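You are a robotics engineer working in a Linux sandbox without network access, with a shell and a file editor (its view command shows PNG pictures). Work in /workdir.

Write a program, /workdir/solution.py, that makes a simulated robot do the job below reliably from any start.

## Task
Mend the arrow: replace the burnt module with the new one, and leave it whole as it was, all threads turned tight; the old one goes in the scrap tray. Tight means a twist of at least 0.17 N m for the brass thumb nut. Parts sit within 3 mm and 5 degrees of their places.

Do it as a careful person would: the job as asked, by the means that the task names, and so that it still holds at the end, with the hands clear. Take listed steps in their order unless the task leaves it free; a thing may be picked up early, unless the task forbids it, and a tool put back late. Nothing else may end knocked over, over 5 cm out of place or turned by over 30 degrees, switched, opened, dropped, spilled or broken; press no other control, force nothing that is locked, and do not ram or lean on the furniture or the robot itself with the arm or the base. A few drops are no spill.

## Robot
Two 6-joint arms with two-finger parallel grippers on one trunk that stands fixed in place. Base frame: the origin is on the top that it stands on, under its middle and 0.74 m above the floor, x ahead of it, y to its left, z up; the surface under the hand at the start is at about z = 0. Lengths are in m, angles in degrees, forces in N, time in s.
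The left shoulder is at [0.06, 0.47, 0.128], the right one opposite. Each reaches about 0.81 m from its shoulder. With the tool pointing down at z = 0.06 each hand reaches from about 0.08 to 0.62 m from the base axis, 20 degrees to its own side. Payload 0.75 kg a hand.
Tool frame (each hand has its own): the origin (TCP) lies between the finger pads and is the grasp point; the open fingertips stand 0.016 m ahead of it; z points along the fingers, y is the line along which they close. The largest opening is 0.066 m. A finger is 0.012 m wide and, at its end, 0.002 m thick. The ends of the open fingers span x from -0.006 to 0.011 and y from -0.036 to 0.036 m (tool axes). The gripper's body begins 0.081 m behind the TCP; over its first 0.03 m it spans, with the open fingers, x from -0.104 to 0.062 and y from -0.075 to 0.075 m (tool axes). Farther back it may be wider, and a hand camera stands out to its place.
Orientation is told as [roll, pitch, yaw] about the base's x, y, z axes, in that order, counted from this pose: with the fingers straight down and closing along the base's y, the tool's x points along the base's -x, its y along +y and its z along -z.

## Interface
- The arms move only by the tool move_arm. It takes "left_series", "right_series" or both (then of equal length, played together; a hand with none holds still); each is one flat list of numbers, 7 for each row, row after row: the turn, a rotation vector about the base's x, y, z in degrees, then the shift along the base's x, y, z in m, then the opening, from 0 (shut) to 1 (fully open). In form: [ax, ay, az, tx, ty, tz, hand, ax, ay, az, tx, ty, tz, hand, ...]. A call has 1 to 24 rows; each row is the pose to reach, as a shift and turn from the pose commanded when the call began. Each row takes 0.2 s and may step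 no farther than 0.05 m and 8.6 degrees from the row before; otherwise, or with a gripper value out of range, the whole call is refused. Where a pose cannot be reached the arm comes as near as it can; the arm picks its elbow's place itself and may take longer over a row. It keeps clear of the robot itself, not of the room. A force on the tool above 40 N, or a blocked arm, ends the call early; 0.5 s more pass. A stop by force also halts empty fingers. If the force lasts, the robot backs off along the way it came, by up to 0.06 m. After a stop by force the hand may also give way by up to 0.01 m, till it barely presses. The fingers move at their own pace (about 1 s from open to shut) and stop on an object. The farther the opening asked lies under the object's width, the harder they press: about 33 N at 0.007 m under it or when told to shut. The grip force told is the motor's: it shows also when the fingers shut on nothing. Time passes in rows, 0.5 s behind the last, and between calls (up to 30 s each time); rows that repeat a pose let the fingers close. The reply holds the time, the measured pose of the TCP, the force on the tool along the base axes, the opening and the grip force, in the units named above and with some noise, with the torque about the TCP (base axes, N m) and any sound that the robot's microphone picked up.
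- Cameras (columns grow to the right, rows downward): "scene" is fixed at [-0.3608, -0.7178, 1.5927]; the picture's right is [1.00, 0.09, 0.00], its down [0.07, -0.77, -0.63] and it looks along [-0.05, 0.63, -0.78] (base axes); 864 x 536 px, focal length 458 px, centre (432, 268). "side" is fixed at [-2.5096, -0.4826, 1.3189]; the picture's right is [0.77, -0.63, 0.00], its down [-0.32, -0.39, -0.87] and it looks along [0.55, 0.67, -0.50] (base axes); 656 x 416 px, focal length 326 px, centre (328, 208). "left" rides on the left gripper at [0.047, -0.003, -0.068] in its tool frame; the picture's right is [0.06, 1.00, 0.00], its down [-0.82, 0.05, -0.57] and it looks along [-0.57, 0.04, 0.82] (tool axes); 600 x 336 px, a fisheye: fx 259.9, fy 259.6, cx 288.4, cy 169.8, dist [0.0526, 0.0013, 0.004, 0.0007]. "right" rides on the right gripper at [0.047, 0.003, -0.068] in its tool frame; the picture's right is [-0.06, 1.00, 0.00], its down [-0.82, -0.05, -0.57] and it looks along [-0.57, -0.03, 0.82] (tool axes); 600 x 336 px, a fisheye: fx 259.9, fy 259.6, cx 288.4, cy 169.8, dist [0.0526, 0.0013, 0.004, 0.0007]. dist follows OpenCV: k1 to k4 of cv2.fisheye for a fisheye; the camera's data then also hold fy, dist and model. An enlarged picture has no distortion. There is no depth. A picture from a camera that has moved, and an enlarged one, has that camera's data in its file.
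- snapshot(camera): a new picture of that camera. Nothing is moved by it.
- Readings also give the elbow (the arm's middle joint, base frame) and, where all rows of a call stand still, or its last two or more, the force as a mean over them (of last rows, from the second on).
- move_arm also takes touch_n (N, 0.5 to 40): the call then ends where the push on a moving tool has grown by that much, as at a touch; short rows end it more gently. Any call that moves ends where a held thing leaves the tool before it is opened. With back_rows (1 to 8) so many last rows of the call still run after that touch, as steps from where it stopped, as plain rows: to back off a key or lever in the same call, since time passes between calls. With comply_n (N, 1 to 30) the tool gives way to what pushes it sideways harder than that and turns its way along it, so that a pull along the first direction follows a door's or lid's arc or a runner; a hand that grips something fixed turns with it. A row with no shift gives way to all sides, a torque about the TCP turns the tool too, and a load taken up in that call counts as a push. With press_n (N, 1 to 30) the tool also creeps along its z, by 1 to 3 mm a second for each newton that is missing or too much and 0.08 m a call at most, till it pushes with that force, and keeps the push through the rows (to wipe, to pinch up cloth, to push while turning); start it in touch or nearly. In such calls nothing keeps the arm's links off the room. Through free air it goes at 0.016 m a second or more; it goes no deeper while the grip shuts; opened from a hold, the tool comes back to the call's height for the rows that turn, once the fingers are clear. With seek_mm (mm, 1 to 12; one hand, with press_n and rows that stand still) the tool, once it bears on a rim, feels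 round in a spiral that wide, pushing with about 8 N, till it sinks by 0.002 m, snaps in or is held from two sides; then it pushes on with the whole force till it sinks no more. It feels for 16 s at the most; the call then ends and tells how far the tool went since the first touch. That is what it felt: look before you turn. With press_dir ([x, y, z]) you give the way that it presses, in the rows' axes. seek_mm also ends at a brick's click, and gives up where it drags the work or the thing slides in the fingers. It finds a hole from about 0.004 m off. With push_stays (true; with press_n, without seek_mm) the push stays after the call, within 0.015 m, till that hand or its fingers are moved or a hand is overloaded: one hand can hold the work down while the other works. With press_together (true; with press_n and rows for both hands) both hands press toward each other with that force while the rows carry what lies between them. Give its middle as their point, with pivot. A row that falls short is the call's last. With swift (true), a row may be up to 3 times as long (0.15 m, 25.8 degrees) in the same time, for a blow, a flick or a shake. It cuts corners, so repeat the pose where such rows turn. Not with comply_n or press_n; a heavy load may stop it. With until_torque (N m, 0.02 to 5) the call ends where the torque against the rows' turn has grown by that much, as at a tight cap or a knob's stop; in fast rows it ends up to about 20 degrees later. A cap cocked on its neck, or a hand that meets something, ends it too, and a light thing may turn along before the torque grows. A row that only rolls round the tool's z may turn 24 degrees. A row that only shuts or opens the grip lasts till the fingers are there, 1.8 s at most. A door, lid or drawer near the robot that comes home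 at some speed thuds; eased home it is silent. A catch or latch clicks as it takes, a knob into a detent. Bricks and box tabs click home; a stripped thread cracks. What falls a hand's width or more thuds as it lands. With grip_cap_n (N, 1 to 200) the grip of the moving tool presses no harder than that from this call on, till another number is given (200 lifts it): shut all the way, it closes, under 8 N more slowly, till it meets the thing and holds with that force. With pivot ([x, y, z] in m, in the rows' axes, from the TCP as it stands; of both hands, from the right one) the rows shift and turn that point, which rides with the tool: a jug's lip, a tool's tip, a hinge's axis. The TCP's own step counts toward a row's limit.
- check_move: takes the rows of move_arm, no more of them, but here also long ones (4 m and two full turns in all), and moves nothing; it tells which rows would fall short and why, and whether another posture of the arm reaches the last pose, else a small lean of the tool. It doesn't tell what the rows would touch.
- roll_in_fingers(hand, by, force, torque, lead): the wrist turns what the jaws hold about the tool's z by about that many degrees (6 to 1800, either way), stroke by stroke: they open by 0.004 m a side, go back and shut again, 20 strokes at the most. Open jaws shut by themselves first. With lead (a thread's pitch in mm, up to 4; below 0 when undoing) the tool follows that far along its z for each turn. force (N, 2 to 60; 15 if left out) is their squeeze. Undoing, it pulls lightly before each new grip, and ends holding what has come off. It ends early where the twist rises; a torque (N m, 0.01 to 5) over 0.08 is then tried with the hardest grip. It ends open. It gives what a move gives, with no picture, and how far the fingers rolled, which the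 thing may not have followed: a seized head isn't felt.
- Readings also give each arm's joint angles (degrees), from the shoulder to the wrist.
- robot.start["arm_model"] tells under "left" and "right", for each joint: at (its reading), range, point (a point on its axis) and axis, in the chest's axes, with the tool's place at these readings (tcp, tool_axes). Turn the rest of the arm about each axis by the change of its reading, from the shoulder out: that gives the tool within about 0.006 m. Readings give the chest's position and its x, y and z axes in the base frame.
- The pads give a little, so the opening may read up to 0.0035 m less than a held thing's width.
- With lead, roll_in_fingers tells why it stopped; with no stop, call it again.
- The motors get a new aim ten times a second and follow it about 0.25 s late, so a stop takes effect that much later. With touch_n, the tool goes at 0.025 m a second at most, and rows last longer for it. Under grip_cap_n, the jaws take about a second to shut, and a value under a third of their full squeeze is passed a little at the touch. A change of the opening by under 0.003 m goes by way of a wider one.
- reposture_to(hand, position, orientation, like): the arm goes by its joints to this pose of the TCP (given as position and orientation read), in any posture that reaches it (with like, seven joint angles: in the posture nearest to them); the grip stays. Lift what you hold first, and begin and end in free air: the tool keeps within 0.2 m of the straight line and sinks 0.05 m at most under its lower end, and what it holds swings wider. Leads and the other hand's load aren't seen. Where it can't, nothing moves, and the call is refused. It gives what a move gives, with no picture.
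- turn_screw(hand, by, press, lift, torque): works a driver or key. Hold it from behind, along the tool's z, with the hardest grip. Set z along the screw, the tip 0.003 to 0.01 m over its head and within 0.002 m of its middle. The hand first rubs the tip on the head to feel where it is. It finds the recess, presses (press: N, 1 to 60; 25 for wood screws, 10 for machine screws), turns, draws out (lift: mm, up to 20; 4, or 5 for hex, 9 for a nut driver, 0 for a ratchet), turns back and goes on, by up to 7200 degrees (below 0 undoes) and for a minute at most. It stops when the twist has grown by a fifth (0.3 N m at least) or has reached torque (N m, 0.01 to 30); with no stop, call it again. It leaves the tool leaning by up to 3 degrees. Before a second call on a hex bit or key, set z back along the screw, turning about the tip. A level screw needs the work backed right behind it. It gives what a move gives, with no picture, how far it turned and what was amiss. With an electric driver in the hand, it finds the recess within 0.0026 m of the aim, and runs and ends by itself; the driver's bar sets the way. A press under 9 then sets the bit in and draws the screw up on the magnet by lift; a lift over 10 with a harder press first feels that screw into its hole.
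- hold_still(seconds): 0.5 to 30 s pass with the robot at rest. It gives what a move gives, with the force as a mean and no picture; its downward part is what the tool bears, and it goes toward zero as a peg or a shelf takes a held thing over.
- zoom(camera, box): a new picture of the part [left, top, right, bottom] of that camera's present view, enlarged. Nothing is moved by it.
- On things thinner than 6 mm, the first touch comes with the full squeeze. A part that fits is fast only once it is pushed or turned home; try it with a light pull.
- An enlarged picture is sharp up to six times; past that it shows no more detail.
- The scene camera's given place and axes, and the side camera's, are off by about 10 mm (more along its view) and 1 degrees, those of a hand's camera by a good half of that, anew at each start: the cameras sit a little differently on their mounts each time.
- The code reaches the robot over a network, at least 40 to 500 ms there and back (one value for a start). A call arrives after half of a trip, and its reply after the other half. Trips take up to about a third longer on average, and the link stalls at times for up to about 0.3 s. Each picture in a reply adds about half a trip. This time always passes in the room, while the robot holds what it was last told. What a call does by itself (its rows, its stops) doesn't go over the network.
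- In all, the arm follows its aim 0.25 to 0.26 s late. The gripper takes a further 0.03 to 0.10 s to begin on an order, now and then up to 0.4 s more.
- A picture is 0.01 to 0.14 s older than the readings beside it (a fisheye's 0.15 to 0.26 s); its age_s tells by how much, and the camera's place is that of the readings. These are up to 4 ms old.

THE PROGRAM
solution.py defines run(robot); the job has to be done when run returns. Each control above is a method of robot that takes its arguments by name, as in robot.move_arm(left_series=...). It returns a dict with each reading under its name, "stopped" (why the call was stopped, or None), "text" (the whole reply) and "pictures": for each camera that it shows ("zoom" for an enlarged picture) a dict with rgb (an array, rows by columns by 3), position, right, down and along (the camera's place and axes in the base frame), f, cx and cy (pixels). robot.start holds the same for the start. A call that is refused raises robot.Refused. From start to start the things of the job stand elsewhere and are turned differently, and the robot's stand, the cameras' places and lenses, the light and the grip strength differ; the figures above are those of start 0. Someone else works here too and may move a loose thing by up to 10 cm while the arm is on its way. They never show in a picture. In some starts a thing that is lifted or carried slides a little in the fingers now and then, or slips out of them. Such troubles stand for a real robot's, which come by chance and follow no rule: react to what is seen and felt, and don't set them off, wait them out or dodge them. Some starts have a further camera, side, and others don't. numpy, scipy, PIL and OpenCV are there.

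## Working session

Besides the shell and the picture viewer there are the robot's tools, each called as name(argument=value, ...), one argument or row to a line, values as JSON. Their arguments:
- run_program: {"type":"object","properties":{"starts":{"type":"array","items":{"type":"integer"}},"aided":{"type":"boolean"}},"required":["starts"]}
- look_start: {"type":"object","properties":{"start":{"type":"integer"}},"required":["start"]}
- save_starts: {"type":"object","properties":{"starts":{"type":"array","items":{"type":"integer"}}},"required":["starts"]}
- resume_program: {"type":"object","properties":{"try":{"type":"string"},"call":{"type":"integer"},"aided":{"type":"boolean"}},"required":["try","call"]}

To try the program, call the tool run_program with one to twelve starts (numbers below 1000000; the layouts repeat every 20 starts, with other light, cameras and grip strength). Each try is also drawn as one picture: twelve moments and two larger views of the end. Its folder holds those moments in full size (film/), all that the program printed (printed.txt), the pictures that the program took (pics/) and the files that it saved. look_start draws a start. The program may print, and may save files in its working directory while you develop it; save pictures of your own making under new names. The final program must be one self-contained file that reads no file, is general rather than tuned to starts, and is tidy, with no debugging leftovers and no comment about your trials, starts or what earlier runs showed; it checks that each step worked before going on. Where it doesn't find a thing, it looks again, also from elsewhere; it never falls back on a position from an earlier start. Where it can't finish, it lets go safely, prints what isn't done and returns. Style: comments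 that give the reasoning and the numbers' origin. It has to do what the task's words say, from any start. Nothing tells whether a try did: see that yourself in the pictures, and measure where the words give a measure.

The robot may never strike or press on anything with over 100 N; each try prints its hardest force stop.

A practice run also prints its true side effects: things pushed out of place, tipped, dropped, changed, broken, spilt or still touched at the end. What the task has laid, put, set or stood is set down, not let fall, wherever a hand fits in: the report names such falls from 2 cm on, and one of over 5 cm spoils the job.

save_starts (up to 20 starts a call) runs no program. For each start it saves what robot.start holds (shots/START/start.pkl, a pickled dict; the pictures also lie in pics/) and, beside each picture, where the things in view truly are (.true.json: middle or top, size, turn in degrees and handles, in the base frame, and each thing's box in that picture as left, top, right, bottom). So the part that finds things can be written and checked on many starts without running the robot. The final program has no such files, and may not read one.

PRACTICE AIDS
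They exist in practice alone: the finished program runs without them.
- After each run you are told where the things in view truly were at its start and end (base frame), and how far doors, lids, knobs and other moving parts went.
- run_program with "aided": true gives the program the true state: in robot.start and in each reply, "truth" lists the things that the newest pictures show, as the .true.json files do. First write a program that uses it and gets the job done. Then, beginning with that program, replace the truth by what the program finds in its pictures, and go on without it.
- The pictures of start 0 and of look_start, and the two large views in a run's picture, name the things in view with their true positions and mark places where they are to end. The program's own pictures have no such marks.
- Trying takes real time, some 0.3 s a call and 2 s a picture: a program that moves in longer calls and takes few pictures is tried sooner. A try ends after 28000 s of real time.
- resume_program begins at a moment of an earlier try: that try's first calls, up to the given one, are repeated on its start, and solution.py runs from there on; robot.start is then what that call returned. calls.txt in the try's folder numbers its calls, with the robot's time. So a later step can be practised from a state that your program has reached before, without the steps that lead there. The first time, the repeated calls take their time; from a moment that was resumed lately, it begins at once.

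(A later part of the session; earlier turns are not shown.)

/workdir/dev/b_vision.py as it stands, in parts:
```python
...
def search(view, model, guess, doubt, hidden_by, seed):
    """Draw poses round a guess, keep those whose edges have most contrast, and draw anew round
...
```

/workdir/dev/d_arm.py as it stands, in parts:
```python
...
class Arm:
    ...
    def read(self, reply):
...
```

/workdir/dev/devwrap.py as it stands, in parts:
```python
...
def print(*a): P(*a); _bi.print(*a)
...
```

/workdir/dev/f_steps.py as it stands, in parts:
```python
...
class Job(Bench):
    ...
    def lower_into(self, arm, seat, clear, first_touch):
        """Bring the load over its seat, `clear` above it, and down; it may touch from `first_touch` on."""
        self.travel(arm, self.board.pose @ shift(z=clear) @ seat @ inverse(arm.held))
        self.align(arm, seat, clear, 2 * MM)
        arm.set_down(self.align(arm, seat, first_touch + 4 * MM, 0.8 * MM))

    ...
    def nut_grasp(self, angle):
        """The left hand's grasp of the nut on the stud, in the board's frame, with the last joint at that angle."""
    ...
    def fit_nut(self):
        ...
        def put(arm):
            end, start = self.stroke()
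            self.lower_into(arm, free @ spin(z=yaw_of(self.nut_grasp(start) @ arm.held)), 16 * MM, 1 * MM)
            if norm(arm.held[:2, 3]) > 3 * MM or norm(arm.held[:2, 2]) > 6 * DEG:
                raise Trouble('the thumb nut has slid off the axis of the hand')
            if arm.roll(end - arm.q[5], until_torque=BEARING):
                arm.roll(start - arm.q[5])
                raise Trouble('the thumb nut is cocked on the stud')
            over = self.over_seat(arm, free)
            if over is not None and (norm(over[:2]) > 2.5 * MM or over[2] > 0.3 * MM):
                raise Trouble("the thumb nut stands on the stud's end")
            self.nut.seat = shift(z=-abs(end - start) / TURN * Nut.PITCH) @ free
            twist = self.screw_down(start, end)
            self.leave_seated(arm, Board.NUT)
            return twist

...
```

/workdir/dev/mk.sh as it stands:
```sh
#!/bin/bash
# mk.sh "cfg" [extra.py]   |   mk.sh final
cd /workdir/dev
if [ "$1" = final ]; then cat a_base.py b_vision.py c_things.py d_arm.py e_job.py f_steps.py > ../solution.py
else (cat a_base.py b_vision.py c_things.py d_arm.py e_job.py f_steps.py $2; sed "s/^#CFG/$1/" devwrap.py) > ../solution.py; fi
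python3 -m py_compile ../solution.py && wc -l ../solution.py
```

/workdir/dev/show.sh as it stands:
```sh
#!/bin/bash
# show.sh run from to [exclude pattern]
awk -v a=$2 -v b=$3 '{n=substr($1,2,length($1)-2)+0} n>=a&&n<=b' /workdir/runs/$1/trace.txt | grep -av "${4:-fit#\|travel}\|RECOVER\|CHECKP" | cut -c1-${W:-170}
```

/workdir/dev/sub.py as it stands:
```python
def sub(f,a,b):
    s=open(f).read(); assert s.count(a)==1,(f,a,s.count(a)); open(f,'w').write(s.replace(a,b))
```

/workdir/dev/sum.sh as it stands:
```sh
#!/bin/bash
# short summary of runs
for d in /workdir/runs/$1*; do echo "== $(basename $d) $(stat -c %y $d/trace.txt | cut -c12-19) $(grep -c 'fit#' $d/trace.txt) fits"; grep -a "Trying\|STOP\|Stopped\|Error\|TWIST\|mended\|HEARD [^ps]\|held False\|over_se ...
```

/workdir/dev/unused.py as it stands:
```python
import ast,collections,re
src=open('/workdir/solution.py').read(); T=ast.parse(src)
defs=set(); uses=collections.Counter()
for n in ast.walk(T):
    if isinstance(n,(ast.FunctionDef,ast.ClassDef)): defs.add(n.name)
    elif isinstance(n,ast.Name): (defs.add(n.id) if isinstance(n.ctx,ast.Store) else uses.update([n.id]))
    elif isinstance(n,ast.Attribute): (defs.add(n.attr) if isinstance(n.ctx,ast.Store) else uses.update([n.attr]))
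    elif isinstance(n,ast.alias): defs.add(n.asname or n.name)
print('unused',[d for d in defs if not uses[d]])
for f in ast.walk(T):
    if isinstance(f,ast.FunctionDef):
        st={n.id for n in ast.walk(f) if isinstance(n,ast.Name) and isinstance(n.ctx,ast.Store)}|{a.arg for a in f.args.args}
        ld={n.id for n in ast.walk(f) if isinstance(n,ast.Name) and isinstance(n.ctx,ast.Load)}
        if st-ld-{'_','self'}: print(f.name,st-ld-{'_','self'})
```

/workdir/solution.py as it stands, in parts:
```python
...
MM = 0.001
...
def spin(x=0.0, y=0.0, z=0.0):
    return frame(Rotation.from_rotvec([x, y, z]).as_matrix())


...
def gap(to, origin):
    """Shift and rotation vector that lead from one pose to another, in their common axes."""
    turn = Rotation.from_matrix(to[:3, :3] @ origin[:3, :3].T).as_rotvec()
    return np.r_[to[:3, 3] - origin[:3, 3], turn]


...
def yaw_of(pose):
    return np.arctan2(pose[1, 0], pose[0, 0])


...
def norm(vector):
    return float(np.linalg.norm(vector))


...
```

```bash
cd /workdir/dev; cat > t84.py <<'E'
import re,glob,numpy as np
np.set_printoptions(suppress=True,precision=1,linewidth=200)
for d in sorted(glob.glob('/workdir/runs/04[2-9]*')):
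    try: T=open(d+'/trace.txt',errors='ignore').read().split('===== fit_nut')[1].split('\n')
    except Exception: continue
    last=None;over=None;yaw=None
    for k,l in enumerate(T):
        m=re.search(r'thumb nut [\d.]+/\d+ \(([-\d.]+),([-\d.]+),([-\d.]+)',l)
        if m: last=np.array(m.groups(),float)
        m=re.search(r'sign [\d.]+/\d+ \(([-\d.]+),([-\d.]+),([-\d.]+),y([-\d.]+)',l)
        if m: yaw=np.radians(float(m.group(4)))
        m=re.search(r'over_seat \[(.*)\]',l)
        if m: over=np.array(m.group(1).split(),float)
        m=re.search(r'held True \[(.*)\]',l)
        if m: held=np.array(m.group(1).split(),float)
        m=re.search(r'set_down ([\d.]+) .*F \[(.*)\] load \(([-\d.]+),([-\d.]+),([-\d.]+)',l)
        if m and float(m.group(5))>35:
            p=np.array(m.groups()[2:],float); R=np.array([[np.cos(yaw),np.sin(yaw)],[-np.sin(yaw),np.cos(yaw)]])
            stray=R@(p-last)[:2]; miss=over[:2]+stray
            nxt=next((x for x in T[k+1:k+8] if 'over_seat' in x),''); bad=any('Trying' in x for x in T[k+1:k+9])
            o=re.search(r'\[(.*)\]',nxt.split('over_seat')[-1]); o=np.array(o.group(1).split(),float)[:3] if o else None
            print(d[-12:],'aligned',over[:2],'stray(world)',(p-last)[:2],'miss',miss,'%.1f'%np.hypot(*miss),'z %.1f'%(over[2]+p[2]-last[2]),'F',m.group(2).split()[-1],'held',held[:2],'after',o,'BAD' if bad else '')
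E
python3 t84.py
```

```text
042_start303 aligned [-0.3  0.1] stray(world) [0.4 0.2] miss [-0.7  0.2] 0.8 z -0.5 F 11.2 held [-1.5  0.1] after [ 0.2  0.1 -1.5] 
042_start306 aligned [0.1 0.4] stray(world) [ 0.2 -0.1] miss [0.2 0.6] 0.6 z -0.8 F 10.8 held [0.2 0.1] after [-0.4 -0.2 -2. ] 
042_start309 aligned [-0.1  0.5] stray(world) [-0.4 -0.1] miss [-0.1  0.1] 0.1 z -0.4 F 9.8 held [0.9 0.2] after [-0.7 -0.7 -2.3] 
042_start315 aligned [-0.1  0.6] stray(world) [-0.2 -0.5] miss [0.4 0.4] 0.6 z -0.7 F 6.9 held [ 1.3 -0.1] after [-0.2 -0.2 -1.7] 
042_start316 aligned [-0.2  0.1] stray(world) [-0.1  0.5] miss [-0.7  0.3] 0.7 z -0.2 F 12.9 held [1.2 0.2] after [-0.7  0.4 -1.2] 
045_start400 aligned [-0.4 -0.5] stray(world) [-0.2  0.2] miss [-0.4 -0.7] 0.8 z -0.8 F 11. held [0.  0.2] after [-0.2 -1.  -1.5] 
045_start401 aligned [-0.1  0.1] stray(world) [ 0.2 -1.4] miss [0.9 1.2] 1.5 z -0.2 F 10.8 held [0.7 0.1] after [ 0.  -0.2 -1.2] 
045_start402 aligned [-0.2 -0.1] stray(world) [ 0.3 -0.1] miss [-0.2  0.2] 0.3 z -1.4 F 11.8 held [0.8 0. ] after [ 0.2 -0.7 -2.6] 
045_start403 aligned [-0.  -0.2] stray(world) [0.8 1.9] miss [-2.  -0.9] 2.1 z -0.6 F 9.9 held [1.1 0.2] after [ 0.3 -1.1 -2.2] 
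045_start404 aligned [-0.1 -0.6] stray(world) [0.4 0. ] miss [-0.1 -0.2] 0.2 z 0.3 F 11.2 held [-0.   0.3] after [-0.6 -0.  -1.3] 
045_start405 aligned [-0.   0.1] stray(world) [-0.5 -0.7] miss [ 0.8 -0.2] 0.8 z -0.3 F 13.1 held [0.2 0.1] after [-0.1 -0.7 -1.1] 
045_start406 aligned [-0.2  0.6] stray(world) [0.4 0.5] miss [-0.6  1.1] 1.2 z -0.9 F 1.9 held [0.2 0.1] after [ 0.1 -1.3 -2.7] 
045_start407 aligned [-0.2  0.3] stray(world) [0.  0.4] miss [-0.6  0.3] 0.7 z -0.3 F 6.5 held [0.4 0.2] after [-0.9 -0.1 -1.7] 
045_start408 aligned [-0.5 -0. ] stray(world) [ 1.2 -1.2] miss [ 1.2 -0.3] 1.2 z 0.3 F 7.1 held [1.7 0.4] after [-1.5 -3.2 -0. ] BAD
045_start408 aligned [0.7 0. ] stray(world) [0.1 0.3] miss [0.6 0.3] 0.7 z -1.0 F 12.6 held [1.8 0.4] after [-1.2 -0.1 -2.1] 
045_start409 aligned [-0.6 -0.2] stray(world) [0.2 0.4] miss [-0.9  0.1] 0.9 z 0.5 F 9.3 held [-0.8  0.1] after [-1.3 -0.3 -2. ] 
045_start409 aligned [ 0.3 -0.2] stray(world) [ 0.  -0.5] miss [ 0.8 -0.3] 0.8 z -1.7 F 11.2 held [-0.6  0.1] after [-0.4 -0.4 -2.2] 
045_start410 aligned [-0.  0.] stray(world) [-0.4  1.1] miss [-1.2  0.1] 1.2 z -0.4 F 11. held [-0.3  0.3] after [-1.1 -0.7 -2.3] 
045_start419 aligned [-0.3  0.4] stray(world) [ 0.2 -0.1] miss [-0.2  0.6] 0.7 z -0.4 F 9.1 held [0.6 0. ] after [ 1.1 -0.  -1.8] 
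046_start511 aligned [-0.3 -0.2] stray(world) [0.1 0.6] miss [-0.9 -0.1] 0.9 z -1.3 F 13.5 held [ 0.4 -0. ] after [ 0.  -0.8 -2.6] 
046_start512 aligned [-0.1 -0.5] stray(world) [ 0.8 -2. ] miss [ 2. -1.] 2.3 z 0.9 F 9.2 held [-0.1  0.2] after [-1.1  0.4 -1.3] 
046_start513 aligned [ 0.2 -0.6] stray(world) [-0.7 -1.1] miss [ 1.2 -1.4] 1.8 z 0.4 F 4.7 held [0.8 0.2] after [-0.3 -0.6 -2. ] 
046_start514 aligned [0.1 0.5] stray(world) [-0.1 -0.7] miss [0.8 0.4] 0.9 z -0.6 F 11. held [-0.4  0. ] after [-0.5  0.1 -1.1] 
046_start515 aligned [-0.4  0.6] stray(world) [-0.1 -0.2] miss [-0.2  0.5] 0.5 z -0.1 F 8. held [0.7 0. ] after [ 0.6 -0.8 -2.8] 
046_start516 aligned [ 0.2 -0.4] stray(world) [ 1.2 -2. ] miss [ 2.5 -0.3] 2.5 z 1.0 F 8.7 held [0.3 0.2] after [ 2.4 -1.5  0.6] BAD
046_start516 aligned [-0.3  0.1] stray(world) [ 0.5 -0.7] miss [0.5 0.2] 0.5 z -0.2 F 6.1 held [0.3 0.2] after [-0.9  0.3 -1.5] 
046_start517 aligned [ 0.2 -0.4] stray(world) [ 0.2 -1.2] miss [ 1.4 -0.8] 1.6 z 0.1 F 8.4 held [1.4 0.1] after [ 1.9 -1.5  0.3] BAD
046_start517 aligned [0.2 0.4] stray(world) [ 0.3 -0.3] miss [0.6 0.5] 0.8 z -1.2 F 11.8 held [1.4 0.1] after [-0.1 -0.3 -1.9] 
046_start518 aligned [-0.3  0.1] stray(world) [ 0.2 -3.6] miss [3.3 0.3] 3.3 z 0.6 F 12.8 held [-0.1  0.3] after [ 4.6 -3.3  0.7] BAD
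046_start518 aligned [ 0.  -0.2] stray(world) [ 0.1 -0.6] miss [ 0.6 -0.1] 0.6 z -0.6 F 10.7 held [-0.   0.3] after [-0.5  0.3 -0.9] 
046_start521 aligned [ 0.  -0.7] stray(world) [ 0.6 -2.8] miss [1.9 1.5] 2.4 z 1.3 F 12.6 held [-0.   0.3] after [3.5 1.8 0.9] BAD
046_start521 aligned [0.5 0. ] stray(world) [1. 1.] miss [-0.9  0.2] 0.9 z 0.2 F 12.7 held [0.7 0.2] after [-0.2 -0.6 -2. ] 
046_start526 aligned [-0.3  0.5] stray(world) [-0.5  0.2] miss [-0.6 -0. ] 0.6 z -1.9 F 10.1 held [-0.   0.1] after [-0.3 -1.6 -3.1] 
046_start529 aligned [0.5 0.4] stray(world) [-0.1 -0.3] miss [0.7 0.2] 0.8 z -1.1 F 12.8 held [0.8 0.3] after [-0.7  0.  -2.2] 
```

```bash
cd /workdir/dev; python3 - <<'E'
exec(open('sub.py').read())
sub('f_steps.py','''            self.lower_into(arm, free @ spin(z=yaw_of(self.nut_grasp(start) @ arm.held)), 16 * MM, 1 * MM)
''','''            for _ in range(3):      # the hand can stray on its way down, by more than the thread's lead-in takes up
                self.lower_into(arm, free @ spin(z=yaw_of(self.nut_grasp(start) @ arm.held)), 16 * MM, 1 * MM)
                if norm(gap(self.nut.pose, self.board.pose @ free)[:2]) < 1.5 * MM:
                    break
''')
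E
./mk.sh final; awk 'length>120' ../solution.py; python3 unused.py; ./mk.sh ""
```

```text
1972 ../solution.py
        if thing is self.board and 0.3 < fit.share < 0.9:       # a shadow can pass for the plate's edge, but is not blue
unused ['_', 'run']
faced {'view'}
2089 ../solution.py
```

run_program(
  starts=[520,514,518,521,540,554,560,571],
)

```text
start 520: the program ran to its end; ended at 839 s after 448 calls; force stops 0; side effects: none; picture: runs/047_start520/film.png
truly, at the start (base frame, m): arrow sign board middle [0.179, 0.191, 0.024], turned -132.0 degrees; grey hood middle [0.129, 0.135, 0.026], turned -132.0 degrees; new module middle [0.17, -0.061, 0.01], turned 155.0 degrees; brass thumb nut middle [0.11, 0.152, 0.047], turned -132.0 degrees; scrap tray top [0.339, -0.049, 0.004], turned 135.0 degrees; cocktail sign leaflet middle [0.569, -0.53, 0.133], turned -90.0 degrees; orange neon curl middle [0.391, -0.34, 0.008], turned -98.0 degrees; marked clear plate middle [0.27, -0.53, 0.005], turned -90.0 degrees; blue neon vee middle [0.294, -0.315, 0.008], turned -86.0 degrees; gel glue bottle middle [0.385, -0.725, 0.061], turned -90.0 degrees; long blue neon stroke middle [0.195, -0.315, 0.008], turned -93.0 degrees; yellow neon reel middle [0.545, 0.405, 0.018], turned -138.0 degrees; arrow sign leaflet middle [0.557, 0.044, 0.133], turned -93.0 degrees
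truly, at the end (base frame, m): arrow sign board middle [0.174, 0.19, 0.024], turned -134.0 degrees; grey hood middle [0.122, 0.136, 0.026], turned -134.0 degrees; brass thumb nut middle [0.104, 0.153, 0.047], turned -168.0 degrees; burnt module middle [0.339, -0.051, 0.014], turned 167.0 degrees; scrap tray top [0.339, -0.049, 0.004], turned 135.0 degrees; marked clear plate middle [0.27, -0.53, 0.005], turned -90.0 degrees; blue neon vee middle [0.294, -0.315, 0.008], turned -86.0 degrees; long blue neon stroke middle [0.195, -0.315, 0.008], turned -93.0 degrees; orange neon curl middle [0.391, -0.34, 0.008], turned -98.0 degrees; orange neon arc middle [0.225, 0.714, 0.008], turned 180.0 degrees; gel glue bottle middle [0.385, -0.725, 0.061], turned -90.0 degrees; cocktail sign leaflet middle [0.569, -0.53, 0.133], turned -90.0 degrees; yellow neon reel middle [0.545, 0.405, 0.018], turned -138.0 degrees; white neon leg middle [0.273, 0.83, 0.008], turned -93.0 degrees; orange neon reel middle [0.575, 0.69, 0.018], turned -138.0 degrees
Trying again: the hood was moved.
The arrow is mended.

start 514: the program ran to its end; ended at 859 s after 455 calls; force stops 0; side effects: none; picture: runs/047_start514/film.png
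truly, at the start (base frame, m): arrow sign board middle [0.333, 0.153, 0.024], turned -86.0 degrees; grey hood middle [0.338, 0.078, 0.026], turned -86.0 degrees; new module middle [0.23, -0.021, 0.01], turned -80.0 degrees; brass thumb nut middle [0.313, 0.076, 0.047], turned -86.0 degrees; scrap tray top [0.301, -0.122, 0.004], turned 118.0 degrees; scrap tray middle [0.301, -0.122, 0.012], turned 118.0 degrees; arrow sign leaflet middle [0.538, 0.044, 0.133], turned -86.0 degrees; yellow neon reel middle [0.545, 0.405, 0.018], turned -138.0 degrees; blue neon vee middle [0.294, -0.315, 0.008], turned -86.0 degrees; orange neon curl middle [0.391, -0.34, 0.008], turned -98.0 degrees; long blue neon stroke middle [0.195, -0.315, 0.008], turned -93.0 degrees
truly, at the end (base frame, m): arrow sign board middle [0.332, 0.15, 0.024], turned -88.0 degrees; grey hood middle [0.335, 0.075, 0.026], turned -88.0 degrees; new module middle [0.349, 0.075, 0.022], turned -88.0 degrees; brass thumb nut middle [0.309, 0.074, 0.047], turned -153.0 degrees; burnt module middle [0.302, -0.125, 0.014], turned 34.0 degrees; scrap tray top [0.301, -0.122, 0.004], turned 118.0 degrees; marked clear plate middle [0.27, -0.53, 0.005], turned -90.0 degrees; blue neon vee middle [0.294, -0.315, 0.008], turned -86.0 degrees; long blue neon stroke middle [0.195, -0.315, 0.008], turned -93.0 degrees; orange neon curl middle [0.391, -0.34, 0.008], turned -98.0 degrees; gel glue bottle middle [0.385, -0.725, 0.061], turned -90.0 degrees; cocktail sign leaflet middle [0.569, -0.53, 0.133], turned -90.0 degrees; orange neon arc middle [0.225, 0.714, 0.008], turned 180.0 degrees; yellow neon reel middle [0.545, 0.405, 0.018], turned -138.0 degrees; scrap tray middle [0.301, -0.122, 0.012],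 turned 118.0 degrees; orange neon reel middle [0.575, 0.69, 0.018], turned -138.0 degrees
The arrow is mended.

start 518: the program ran to its end; ended at 810 s after 410 calls; force stops 0; side effects: none; picture: runs/047_start518/film.png
truly, at the start (base frame, m): arrow sign board middle [0.131, 0.207, 0.024], turned -89.0 degrees; grey hood middle [0.133, 0.132, 0.026], turned -89.0 degrees; new module middle [0.309, 0.011, 0.01], turned -135.0 degrees; brass thumb nut middle [0.108, 0.132, 0.047], turned -89.0 degrees; scrap tray top [0.347, 0.204, 0.004], turned 118.0 degrees; gel glue bottle middle [0.385, -0.625, 0.061], turned -90.0 degrees; cocktail sign leaflet middle [0.569, -0.43, 0.133], turned -90.0 degrees; marked clear plate middle [0.27, -0.43, 0.005], turned -90.0 degrees; orange neon curl middle [0.391, -0.24, 0.008], turned -98.0 degrees; blue neon vee middle [0.294, -0.215, 0.008], turned -86.0 degrees; scrap tray middle [0.347, 0.204, 0.012], turned 118.0 degrees; long blue neon stroke middle [0.195, -0.215, 0.008], turned -93.0 degrees; arrow sign leaflet middle [0.556, 0.103, 0.133], turned -94.0 degrees; yellow neon reel middle [0.545, 0.505, 0.018], turned -138.0 degrees
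truly, at the end (base frame, m): arrow sign board middle [0.133, 0.202, 0.024], turned -92.0 degrees; grey hood middle [0.13, 0.127, 0.026], turned -92.0 degrees; new module middle [0.145, 0.126, 0.022], turned -92.0 degrees; brass thumb nut middle [0.105, 0.128, 0.047], turned -160.0 degrees; burnt module middle [0.349, 0.199, 0.014], turned -88.0 degrees; scrap tray top [0.347, 0.204, 0.004], turned 117.0 degrees; marked clear plate middle [0.27, -0.43, 0.005], turned -90.0 degrees; gel glue bottle middle [0.385, -0.625, 0.061], turned -90.0 degrees; blue neon vee middle [0.294, -0.215, 0.008], turned -86.0 degrees; long blue neon stroke middle [0.195, -0.215, 0.008], turned -93.0 degrees; orange neon curl middle [0.391, -0.24, 0.008], turned -98.0 degrees; cocktail sign leaflet middle [0.569, -0.43, 0.133], turned -90.0 degrees; scrap tray middle [0.347, 0.204, 0.012], turned 117.0 degrees; yellow neon reel middle [0.545, 0.505, 0.018], turned -138.0 degrees; orange neon arc middle [0.225, 0.814, 0.008], turned 180.0 degrees
The arrow is mended.

start 521: the program ran to its end; ended at 858 s after 468 calls; force stops 0; side effects: none; picture: runs/047_start521/film.png
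truly, at the start (base frame, m): arrow sign board middle [0.234, 0.134, 0.024], turned -128.0 degrees; grey hood middle [0.188, 0.075, 0.026], turned -128.0 degrees; new module middle [0.175, -0.145, 0.01], turned -141.0 degrees; brass thumb nut middle [0.168, 0.09, 0.047], turned -128.0 degrees; scrap tray top [0.345, -0.115, 0.004], turned -90.0 degrees; scrap tray middle [0.345, -0.115, 0.012], turned -90.0 degrees; arrow sign leaflet middle [0.517, 0.038, 0.133], turned -89.0 degrees; blue neon vee middle [0.294, -0.315, 0.008], turned -86.0 degrees; orange neon curl middle [0.391, -0.34, 0.008], turned -98.0 degrees; long blue neon stroke middle [0.195, -0.315, 0.008], turned -93.0 degrees; yellow neon reel middle [0.545, 0.405, 0.018], turned -138.0 degrees
truly, at the end (base frame, m): arrow sign board middle [0.235, 0.138, 0.024], turned -129.0 degrees; grey hood middle [0.187, 0.079, 0.026], turned -129.0 degrees; brass thumb nut middle [0.168, 0.095, 0.047], turned 71.0 degrees; burnt module middle [0.345, -0.11, 0.014], turned -107.0 degrees; scrap tray top [0.345, -0.115, 0.004], turned -90.0 degrees; marked clear plate middle [0.27, -0.53, 0.005], turned -90.0 degrees; blue neon vee middle [0.294, -0.315, 0.008], turned -86.0 degrees; long blue neon stroke middle [0.195, -0.315, 0.008], turned -93.0 degrees; orange neon curl middle [0.391, -0.34, 0.008], turned -98.0 degrees; orange neon arc middle [0.225, 0.714, 0.008], turned 180.0 degrees; cocktail sign leaflet middle [0.569, -0.53, 0.133], turned -90.0 degrees; yellow neon reel middle [0.545, 0.405, 0.018], turned -138.0 degrees; scrap tray middle [0.345, -0.115, 0.012], turned -90.0 degrees; orange neon reel middle [0.575, 0.69, 0.018], turned -138.0 degrees
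Trying again: the thumb nut stands on the stud's end.
The arrow is mended.

start 540: the program ran to its end; ended at 878 s after 435 calls; force stops 0; side effects: none; picture: runs/047_start540/film.png
truly, at the start (base frame, m): arrow sign board middle [0.179, 0.191, 0.024], turned -132.0 degrees; grey hood middle [0.129, 0.135, 0.026], turned -132.0 degrees; scrap tray top [0.339, -0.049, 0.004], turned 135.0 degrees; cocktail sign leaflet middle [0.569, -0.53, 0.133], turned -90.0 degrees; orange neon curl middle [0.391, -0.34, 0.008], turned -98.0 degrees; marked clear plate middle [0.27, -0.53, 0.005], turned -90.0 degrees; blue neon vee middle [0.294, -0.315, 0.008], turned -86.0 degrees; gel glue bottle middle [0.385, -0.725, 0.061], turned -90.0 degrees; yellow neon reel middle [0.545, 0.405, 0.018], turned -138.0 degrees; orange neon arc middle [0.225, 0.714, 0.008], turned 180.0 degrees; orange neon reel middle [0.575, 0.69, 0.018], turned -138.0 degrees
truly, at the end (base frame, m): arrow sign board middle [0.179, 0.194, 0.024], turned -135.0 degrees; grey hood middle [0.126, 0.141, 0.026], turned -135.0 degrees; brass thumb nut middle [0.108, 0.159, 0.047], turned -163.0 degrees; burnt module middle [0.339, -0.053, 0.014], turned 168.0 degrees; scrap tray top [0.339, -0.049, 0.004], turned 135.0 degrees; marked clear plate middle [0.27, -0.53, 0.005], turned -90.0 degrees; blue neon vee middle [0.294, -0.315, 0.008], turned -86.0 degrees; long blue neon stroke middle [0.195, -0.315, 0.008], turned -93.0 degrees; orange neon curl middle [0.391, -0.34, 0.008], turned -98.0 degrees; orange neon arc middle [0.225, 0.714, 0.008], turned 180.0 degrees; gel glue bottle middle [0.385, -0.725, 0.061], turned -90.0 degrees; cocktail sign leaflet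 middle [0.569, -0.53, 0.133], turned -90.0 degrees; yellow neon reel middle [0.545, 0.405, 0.018], turned -138.0 degrees; white neon leg middle [0.273, 0.83, 0.008], turned -93.0 degrees; orange neon reel middle [0.575, 0.69, 0.018], turned -138.0 degrees
The arrow is mended.

start 554: the program ran to its end; ended at 865 s after 456 calls; force stops 0; side effects: none; picture: runs/047_start554/film.png
truly, at the start (base frame, m): arrow sign board middle [0.333, 0.153, 0.024], turned -86.0 degrees; grey hood middle [0.338, 0.078, 0.026], turned -86.0 degrees; new module middle [0.23, -0.021, 0.01], turned -80.0 degrees; brass thumb nut middle [0.313, 0.076, 0.047], turned -86.0 degrees; scrap tray top [0.301, -0.122, 0.004], turned 118.0 degrees; scrap tray middle [0.301, -0.122, 0.012], turned 118.0 degrees; arrow sign leaflet middle [0.538, 0.044, 0.133], turned -86.0 degrees; blue neon vee middle [0.294, -0.315, 0.008], turned -86.0 degrees; yellow neon reel middle [0.545, 0.405, 0.018], turned -138.0 degrees; orange neon curl middle [0.391, -0.34, 0.008], turned -98.0 degrees; long blue neon stroke middle [0.195, -0.315, 0.008], turned -93.0 degrees
truly, at the end (base frame, m): arrow sign board middle [0.328, 0.147, 0.024], turned -87.0 degrees; grey hood middle [0.332, 0.072, 0.026], turned -87.0 degrees; new module middle [0.347, 0.073, 0.022], turned -87.0 degrees; brass thumb nut middle [0.307, 0.071, 0.047], turned 146.0 degrees; burnt module middle [0.302, -0.124, 0.014], turned -6.0 degrees; scrap tray top [0.301, -0.122, 0.004], turned 118.0 degrees; marked clear plate middle [0.27, -0.53, 0.005], turned -90.0 degrees; blue neon vee middle [0.294, -0.315, 0.008], turned -86.0 degrees; long blue neon stroke middle [0.195, -0.315, 0.008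], turned -93.0 degrees; orange neon curl middle [0.391, -0.34, 0.008], turned -98.0 degrees; cocktail sign leaflet middle [0.569, -0.53, 0.133], turned -90.0 degrees; orange neon arc middle [0.225, 0.714, 0.008], turned 180.0 degrees; yellow neon reel middle [0.545, 0.405, 0.018], turned -138.0 degrees; scrap tray middle [0.301, -0.122, 0.012], turned 118.0 degrees
Trying again: the hood has not gone all the way down.
Trying again: the thumb nut stands on the stud's end.
The arrow is mended.

start 560: the program ran to its end; ended at 917 s after 444 calls; force stops 0; side effects: none; picture: runs/047_start560/film.png
truly, at the start (base frame, m): arrow sign board middle [0.179, 0.191, 0.024], turned -132.0 degrees; grey hood middle [0.129, 0.135, 0.026], turned -132.0 degrees; new module middle [0.17, -0.061, 0.01], turned 155.0 degrees; brass thumb nut middle [0.11, 0.152, 0.047], turned -132.0 degrees; scrap tray top [0.339, -0.049, 0.004], turned 135.0 degrees; cocktail sign leaflet middle [0.569, -0.53, 0.133], turned -90.0 degrees; orange neon curl middle [0.391, -0.34, 0.008], turned -98.0 degrees; marked clear plate middle [0.27, -0.53, 0.005], turned -90.0 degrees; blue neon vee middle [0.294, -0.315, 0.008], turned -86.0 degrees; gel glue bottle middle [0.385, -0.725, 0.061], turned -90.0 degrees; long blue neon stroke middle [0.195, -0.315, 0.008], turned -93.0 degrees; yellow neon reel middle [0.545, 0.405, 0.018], turned -138.0 degrees; orange neon arc middle [0.225, 0.714, 0.008], turned 180.0 degrees
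truly, at the end (base frame, m): arrow sign board middle [0.177, 0.19, 0.024], turned -133.0 degrees; grey hood middle [0.127, 0.134, 0.026], turned -132.0 degrees; new module middle [0.138, 0.125, 0.022], turned -133.0 degrees; brass thumb nut middle [0.108, 0.152, 0.047], turned -154.0 degrees; burnt module middle [0.338, -0.048, 0.014], turned 168.0 degrees; scrap tray top [0.339, -0.049, 0.004], turned 135.0 degrees; marked clear plate middle [0.27, -0.53, 0.005], turned -90.0 degrees; blue neon vee middle [0.294, -0.315, 0.008], turned -86.0 degrees; long blue neon stroke middle [0.195, -0.315, 0.008], turned -93.0 degrees; orange neon curl middle [0.391, -0.34, 0.008], turned -98.0 degrees; orange neon arc middle [0.225, 0.714, 0.008], turned 180.0 degrees; gel glue bottle middle [0.385, -0.725, 0.061], turned -90.0 degrees; cocktail sign leaflet middle [0.569, -0.53, 0.133], turned -90.0 degrees; yellow neon reel middle [0.545, 0.405, 0.018], turned -138.0 degrees; orange neon reel middle [0.575, 0.69, 0.018], turned -138.0 degrees
The arrow is mended.

start 571: the program ran to its end; ended at 1076 s after 517 calls; force stops 0; side effects: none; picture: runs/047_start571/film.png
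truly, at the start (base frame, m): arrow sign board middle [0.313, 0.122, 0.024], turned -88.0 degrees; grey hood middle [0.315, 0.047, 0.026], turned -88.0 degrees; new module middle [0.39, -0.087, 0.01], turned -34.0 degrees; brass thumb nut middle [0.29, 0.046, 0.047], turned -88.0 degrees; scrap tray top [0.221, -0.164, 0.004], turned 69.0 degrees; arrow sign leaflet middle [0.547, 0.015, 0.133], turned -87.0 degrees; scrap tray middle [0.221, -0.164, 0.012], turned 69.0 degrees; blue neon vee middle [0.295, -0.315, 0.008], turned -86.0 degrees; orange neon curl middle [0.392, -0.34, 0.008], turned -98.0 degrees; long blue neon stroke middle [0.195, -0.315, 0.008], turned -93.0 degrees; yellow neon reel middle [0.545, 0.405, 0.018], turned -138.0 degrees
truly, at the end (base frame, m): arrow sign board middle [0.307, 0.127, 0.024], turned -93.0 degrees; grey hood middle [0.304, 0.052, 0.026], turned -93.0 degrees; new module middle [0.318, 0.051, 0.022], turned -93.0 degrees; brass thumb nut middle [0.278, 0.053, 0.047], turned -154.0 degrees; burnt module middle [0.229, -0.17, 0.014], turned 32.0 degrees; scrap tray top [0.221, -0.164, 0.004], turned 69.0 degrees; marked clear plate middle [0.27, -0.53, 0.005], turned -90.0 degrees; blue neon vee middle [0.295, -0.315, 0.008], turned -86.0 degrees; long blue neon stroke middle [0.195, -0.315, 0.008], turned -93.0 degrees; orange neon curl middle [0.392, -0.34, 0.008], turned -98.0 degrees; cocktail sign leaflet middle [0.569, -0.53, 0.133], turned -90.0 degrees; gel glue bottle middle [0.385, -0.725, 0.061], turned -90.0 degrees; orange neon arc middle [0.225, 0.714, 0.008], turned -180.0 degrees; yellow neon reel middle [0.545, 0.405, 0.018], turned -138.0 degrees; scrap tray middle [0.221, -0.164, 0.012], turned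 69.0 degrees; white neon leg middle [0.273, 0.83, 0.008], turned -93.0 degrees
The arrow is mended.
```

```bash
cd /workdir/dev; ./sum.sh 047; sed -i 's/04\[2-9\]/047/' t84.py; python3 t84.py
```

```text
== 047_start514 01:13:36 136 fits
[52]0 [174]1 [199]2 [240]3 [274]4 [303]5 
   [450] TWIST 0.39 <7s>
[454]6 [455]7 
   [455] The arrow is mended.
== 047_start518 01:12:46 136 fits
[47]0 [169]1 [190]2 [230]3 [258]4 [295]5 
   [405] TWIST 0.31 <8s>
[409]6 [410]7 
   [410] The arrow is mended.
== 047_start520 01:13:22 148 fits
[51]0 [173]1 [194]2 
   [223]   held False [ -9.79  -0.01 -26.95] tilt 30.1 
[237]3 [263]4 
   [267] Trying again: the hood was moved.
[304]5 
   [443] TWIST 0.37 <4s>
[447]6 [448]7 
   [448] The arrow is mended.
== 047_start521 01:13:33 150 fits
[53]0 [180]1 [199]2 [240]3 [288]4 [315]5 
   [345] Trying again: the thumb nut stands on the stud's end.
   [463] TWIST 0.39 <4s>
[467]6 [468]7 
   [468] The arrow is mended.
== 047_start540 01:13:43 145 fits
[51]0 [156]1 [179]2 [222]3 [254]4 [282]5 
   [430] TWIST 0.33 <4s>
[434]6 [435]7 
   [435] The arrow is mended.
== 047_start554 01:14:14 158 fits
[52]0 [167]1 [186]2 [233]3 [261]4 
   [293] Trying again: the hood has not gone all the way down.
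[334]5 
   [357] Trying again: the thumb nut stands on the stud's end.
   [451] TWIST 0.42 <12s>
[455]6 [456]7 
   [456] The arrow is mended.
== 047_start560 01:14:22 139 fits
[53]0 [181]1 [205]2 [251]3 [284]4 [312]5 
   [439] TWIST 0.35 <5s>
[443]6 [444]7 
   [444] The arrow is mended.
== 047_start571 01:16:32 139 fits
[51]0 [177]1 [196]2 [240]3 [303]4 [349]5 
   [512] TWIST 0.39 <9s>
[516]6 [517]7 
   [517] The arrow is mended.
047_start514 aligned [0.1 0.2] stray(world) [ 0.3 -0.6] miss [0.7 0.5] 0.8 z -0.7 F 7.2 held [ 0.6 -0.1] after [-0.3 -0.5 -1.9] 
047_start518 aligned [ 0.3 -0.1] stray(world) [ 0.2 -1. ] miss [1.4 0.1] 1.4 z -0.5 F 12. held [0.3 0.1] after [-0.1 -0.6 -1.6] 
047_start520 aligned [ 0.3 -0.6] stray(world) [ 0.1 -0.8] miss [ 0.8 -0. ] 0.8 z -0.5 F 13.3 held [0.5 0.3] after [ 0.2 -0.3 -2.3] 
047_start521 aligned [0.3 0.2] stray(world) [ 0.2 -1.1] miss [1.1 1.1] 1.5 z -0.1 F 11.6 held [2.3 0.6] after [ 8.  -2.4  0.4] BAD
047_start521 aligned [0.3 0.2] stray(world) [0.  0.9] miss [-0.4 -0.3] 0.6 z -0.3 F 10.3 held [1.4 0.3] after [-0.4 -0.5 -1.8] 
047_start540 aligned [0.5 0.1] stray(world) [0.4 0.7] miss [-0.3 -0.1] 0.3 z -0.5 F 11.8 held [0.5 0.2] after [ 0.5 -0.5 -2. ] 
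047_start554 aligned [ 0.5 -0.3] stray(world) [-0.1 -0.4] miss [ 0.9 -0.4] 1.0 z 0.4 F 8. held [ 0.9 -0. ] after [ 3.5 -1.1  0.6] BAD
047_start554 aligned [-0.2 -0.6] stray(world) [ 0.5 -0.9] miss [ 0.7 -0.2] 0.8 z -0.8 F 7.9 held [ 0.8 -0.1] after [-0.8 -1.  -1.5] 
047_start560 aligned [-0.6 -0. ] stray(world) [0.4 0.1] miss [-0.9  0.2] 0.9 z -0.4 F 12.3 held [0.8 0.2] after [-0.6 -0.  -1.3] 
047_start571 aligned [-0.1  0.4] stray(world) [ 0.3 -0.5] miss [0.4 0.7] 0.8 z -0.9 F 6.7 held [0.9 0. ] after [ 0.1 -0.3 -2.3] 
```

```bash
cd /workdir/dev; for r in 521 554; do for n in $(grep -a "Trying again" ../runs/047_start$r/trace.txt | sed 's/\[\([0-9]*\)\].*/\1/'); do echo == $r $n; W=200 ./show.sh 047_start$r $((n-12)) $((n+1)) "fit#\|held"; done; done; grep -a "sign " ../runs/047_start571/trace.txt | awk '{print $1,$4,$5}' | awk 'NR%4==0'
```

```text
== 521 345
[333]   over_seat [-0.52  0.66 17.68 -0.15 -0.07 -0.06] 
[341]   settle [ 0.27  0.25  0.7  -0.05 -0.43  0.09] 
[342]   over_seat [0.32 0.25 5.36 0.34 0.18 0.09] 
[343]   set_down 5.4 -> (174.3,86.6,67.3,y70.6,t2.0) F [-0.1  0.1 11.6] load (174.6,88.2,47.1,y25.1,t0.3) 
[344]   roll -289 -> (168.9,84.6,67.1,y141.0,t2.5) J6 -145.2 lead 0.09 F [-1.7 -1.1  9.2] T [0.14 0.07 0.13] op 0.0235 
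[345]   over_seat [   8.01   -2.36    0.39    4.55    2.6  -136.49] 
[345] Trying again: the thumb nut stands on the stud's end.
== 554 293
[289]   settle [ 0.08  0.2   1.35  0.05 -0.03 -0.07] 
[290]   over_seat [ 0.35 -0.35 12.19  0.09  0.22 -0.04] 
[291]   set_down 12.2 -> (334.6,73.3,45.2,y3.7,t1.6) F [ 1.3 -0.7 13.4] load (335.5,72.8,19.6,y-86.5,t1.6) 
[292]   press left 6 -> (334.7,73.3,45.2,y3.7,t1.6) F [-0.5  1.9 11.5] other [-0.7  0.2  0.2] 
[293]   over_seat [ 4.71  0.6   7.44 -5.07 -1.34 -0.1 ] 
[293] Trying again: the hood has not gone all the way down.
== 554 357
[346] stroke [-145.  145.] 
[348] travel left (308.8,75.8,84.4,y88.9,t0.2) miss [ 0.34 -2.25 -1.57 -0.23  0.45 -0.18] q [ 57.  25.  83.   3.  71. 144.] sag [ 0.1  -1.    0.27 -0.21 -1.16  0.39] 
[349]   over_seat [ 2.13 -0.22 14.67 -0.26  0.47 -0.42] 
[350]   settle [ 0.65 -0.27 -1.46  0.93  0.16  0.09] 
[351]   over_seat [-0.07  0.82 14.51  0.02  1.25  0.12] 
[352]   over_seat [-0.09  0.98 14.51  0.06  1.34  0.12] 
[353]   settle [ 0.02 -0.57  1.29  0.11 -0.29  0.01] 
[354]   over_seat [ 0.54 -0.3   6.11  0.24  0.   -0.02] 
[355]   set_down 6.1 -> (308.7,74.9,68.9,y89.0,t1.6) F [-0.8 -2.   8. ] load (308.7,75.2,46.6,y89.2,t0.5) 
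[356]   roll -289 -> (308.6,72.9,68.9,y160.0,t2.2) J6 -144.8 lead -0.13 F [-0.2 -2.3  7.7] T [0.05 0.04 0.13] op 0.0234 
[357]   over_seat [   3.46   -1.08    0.63    0.86   -2.17 -113.76] 
[357] Trying again: the thumb nut stands on the stud's end.
[13] 0.95/131 (321.9,122.1,-1.1,y-89.4,t1.1)
[26] 0.97/217 (314.3,124.9,1.1,y-88.6,t0.2)
[55] 0.91/284 (308.6,119.2,0.5,y-89.1,t0.2)
[68] 0.93/134 (308.5,118.7,0.3,y-89.2,t0.3)
[115] 0.95/147 (307.5,118.4,0.3,y-89.4,t0.3)
[156] 0.96/154 (307.4,117.0,0.5,y-89.2,t0.5)
[182] 0.91/224 (307.3,116.5,0.6,y-89.1,t0.2)
[203] 0.89/79 (310.0,115.3,0.0,y-89.0,t0.1)
[289] 0.90/60 (307.5,116.0,1.1,y-89.2,t0.1)
[303] 0.87/129 (307.5,115.9,0.8,y-88.8,t0.2)
[336] 0.91/48 (307.5,116.3,0.7,y-88.9,t0.1)
[373] 0.95/219 (307.6,116.8,0.2,y-89.1,t0.6)
[384] 0.88/118 (307.0,116.6,0.3,y-89.0,t0.2)
[420] 0.84/220 (304.9,120.3,0.2,y-90.7,t0.2)
[503] 0.81/202 (302.8,125.2,0.4,y-93.3,t0.1)
```

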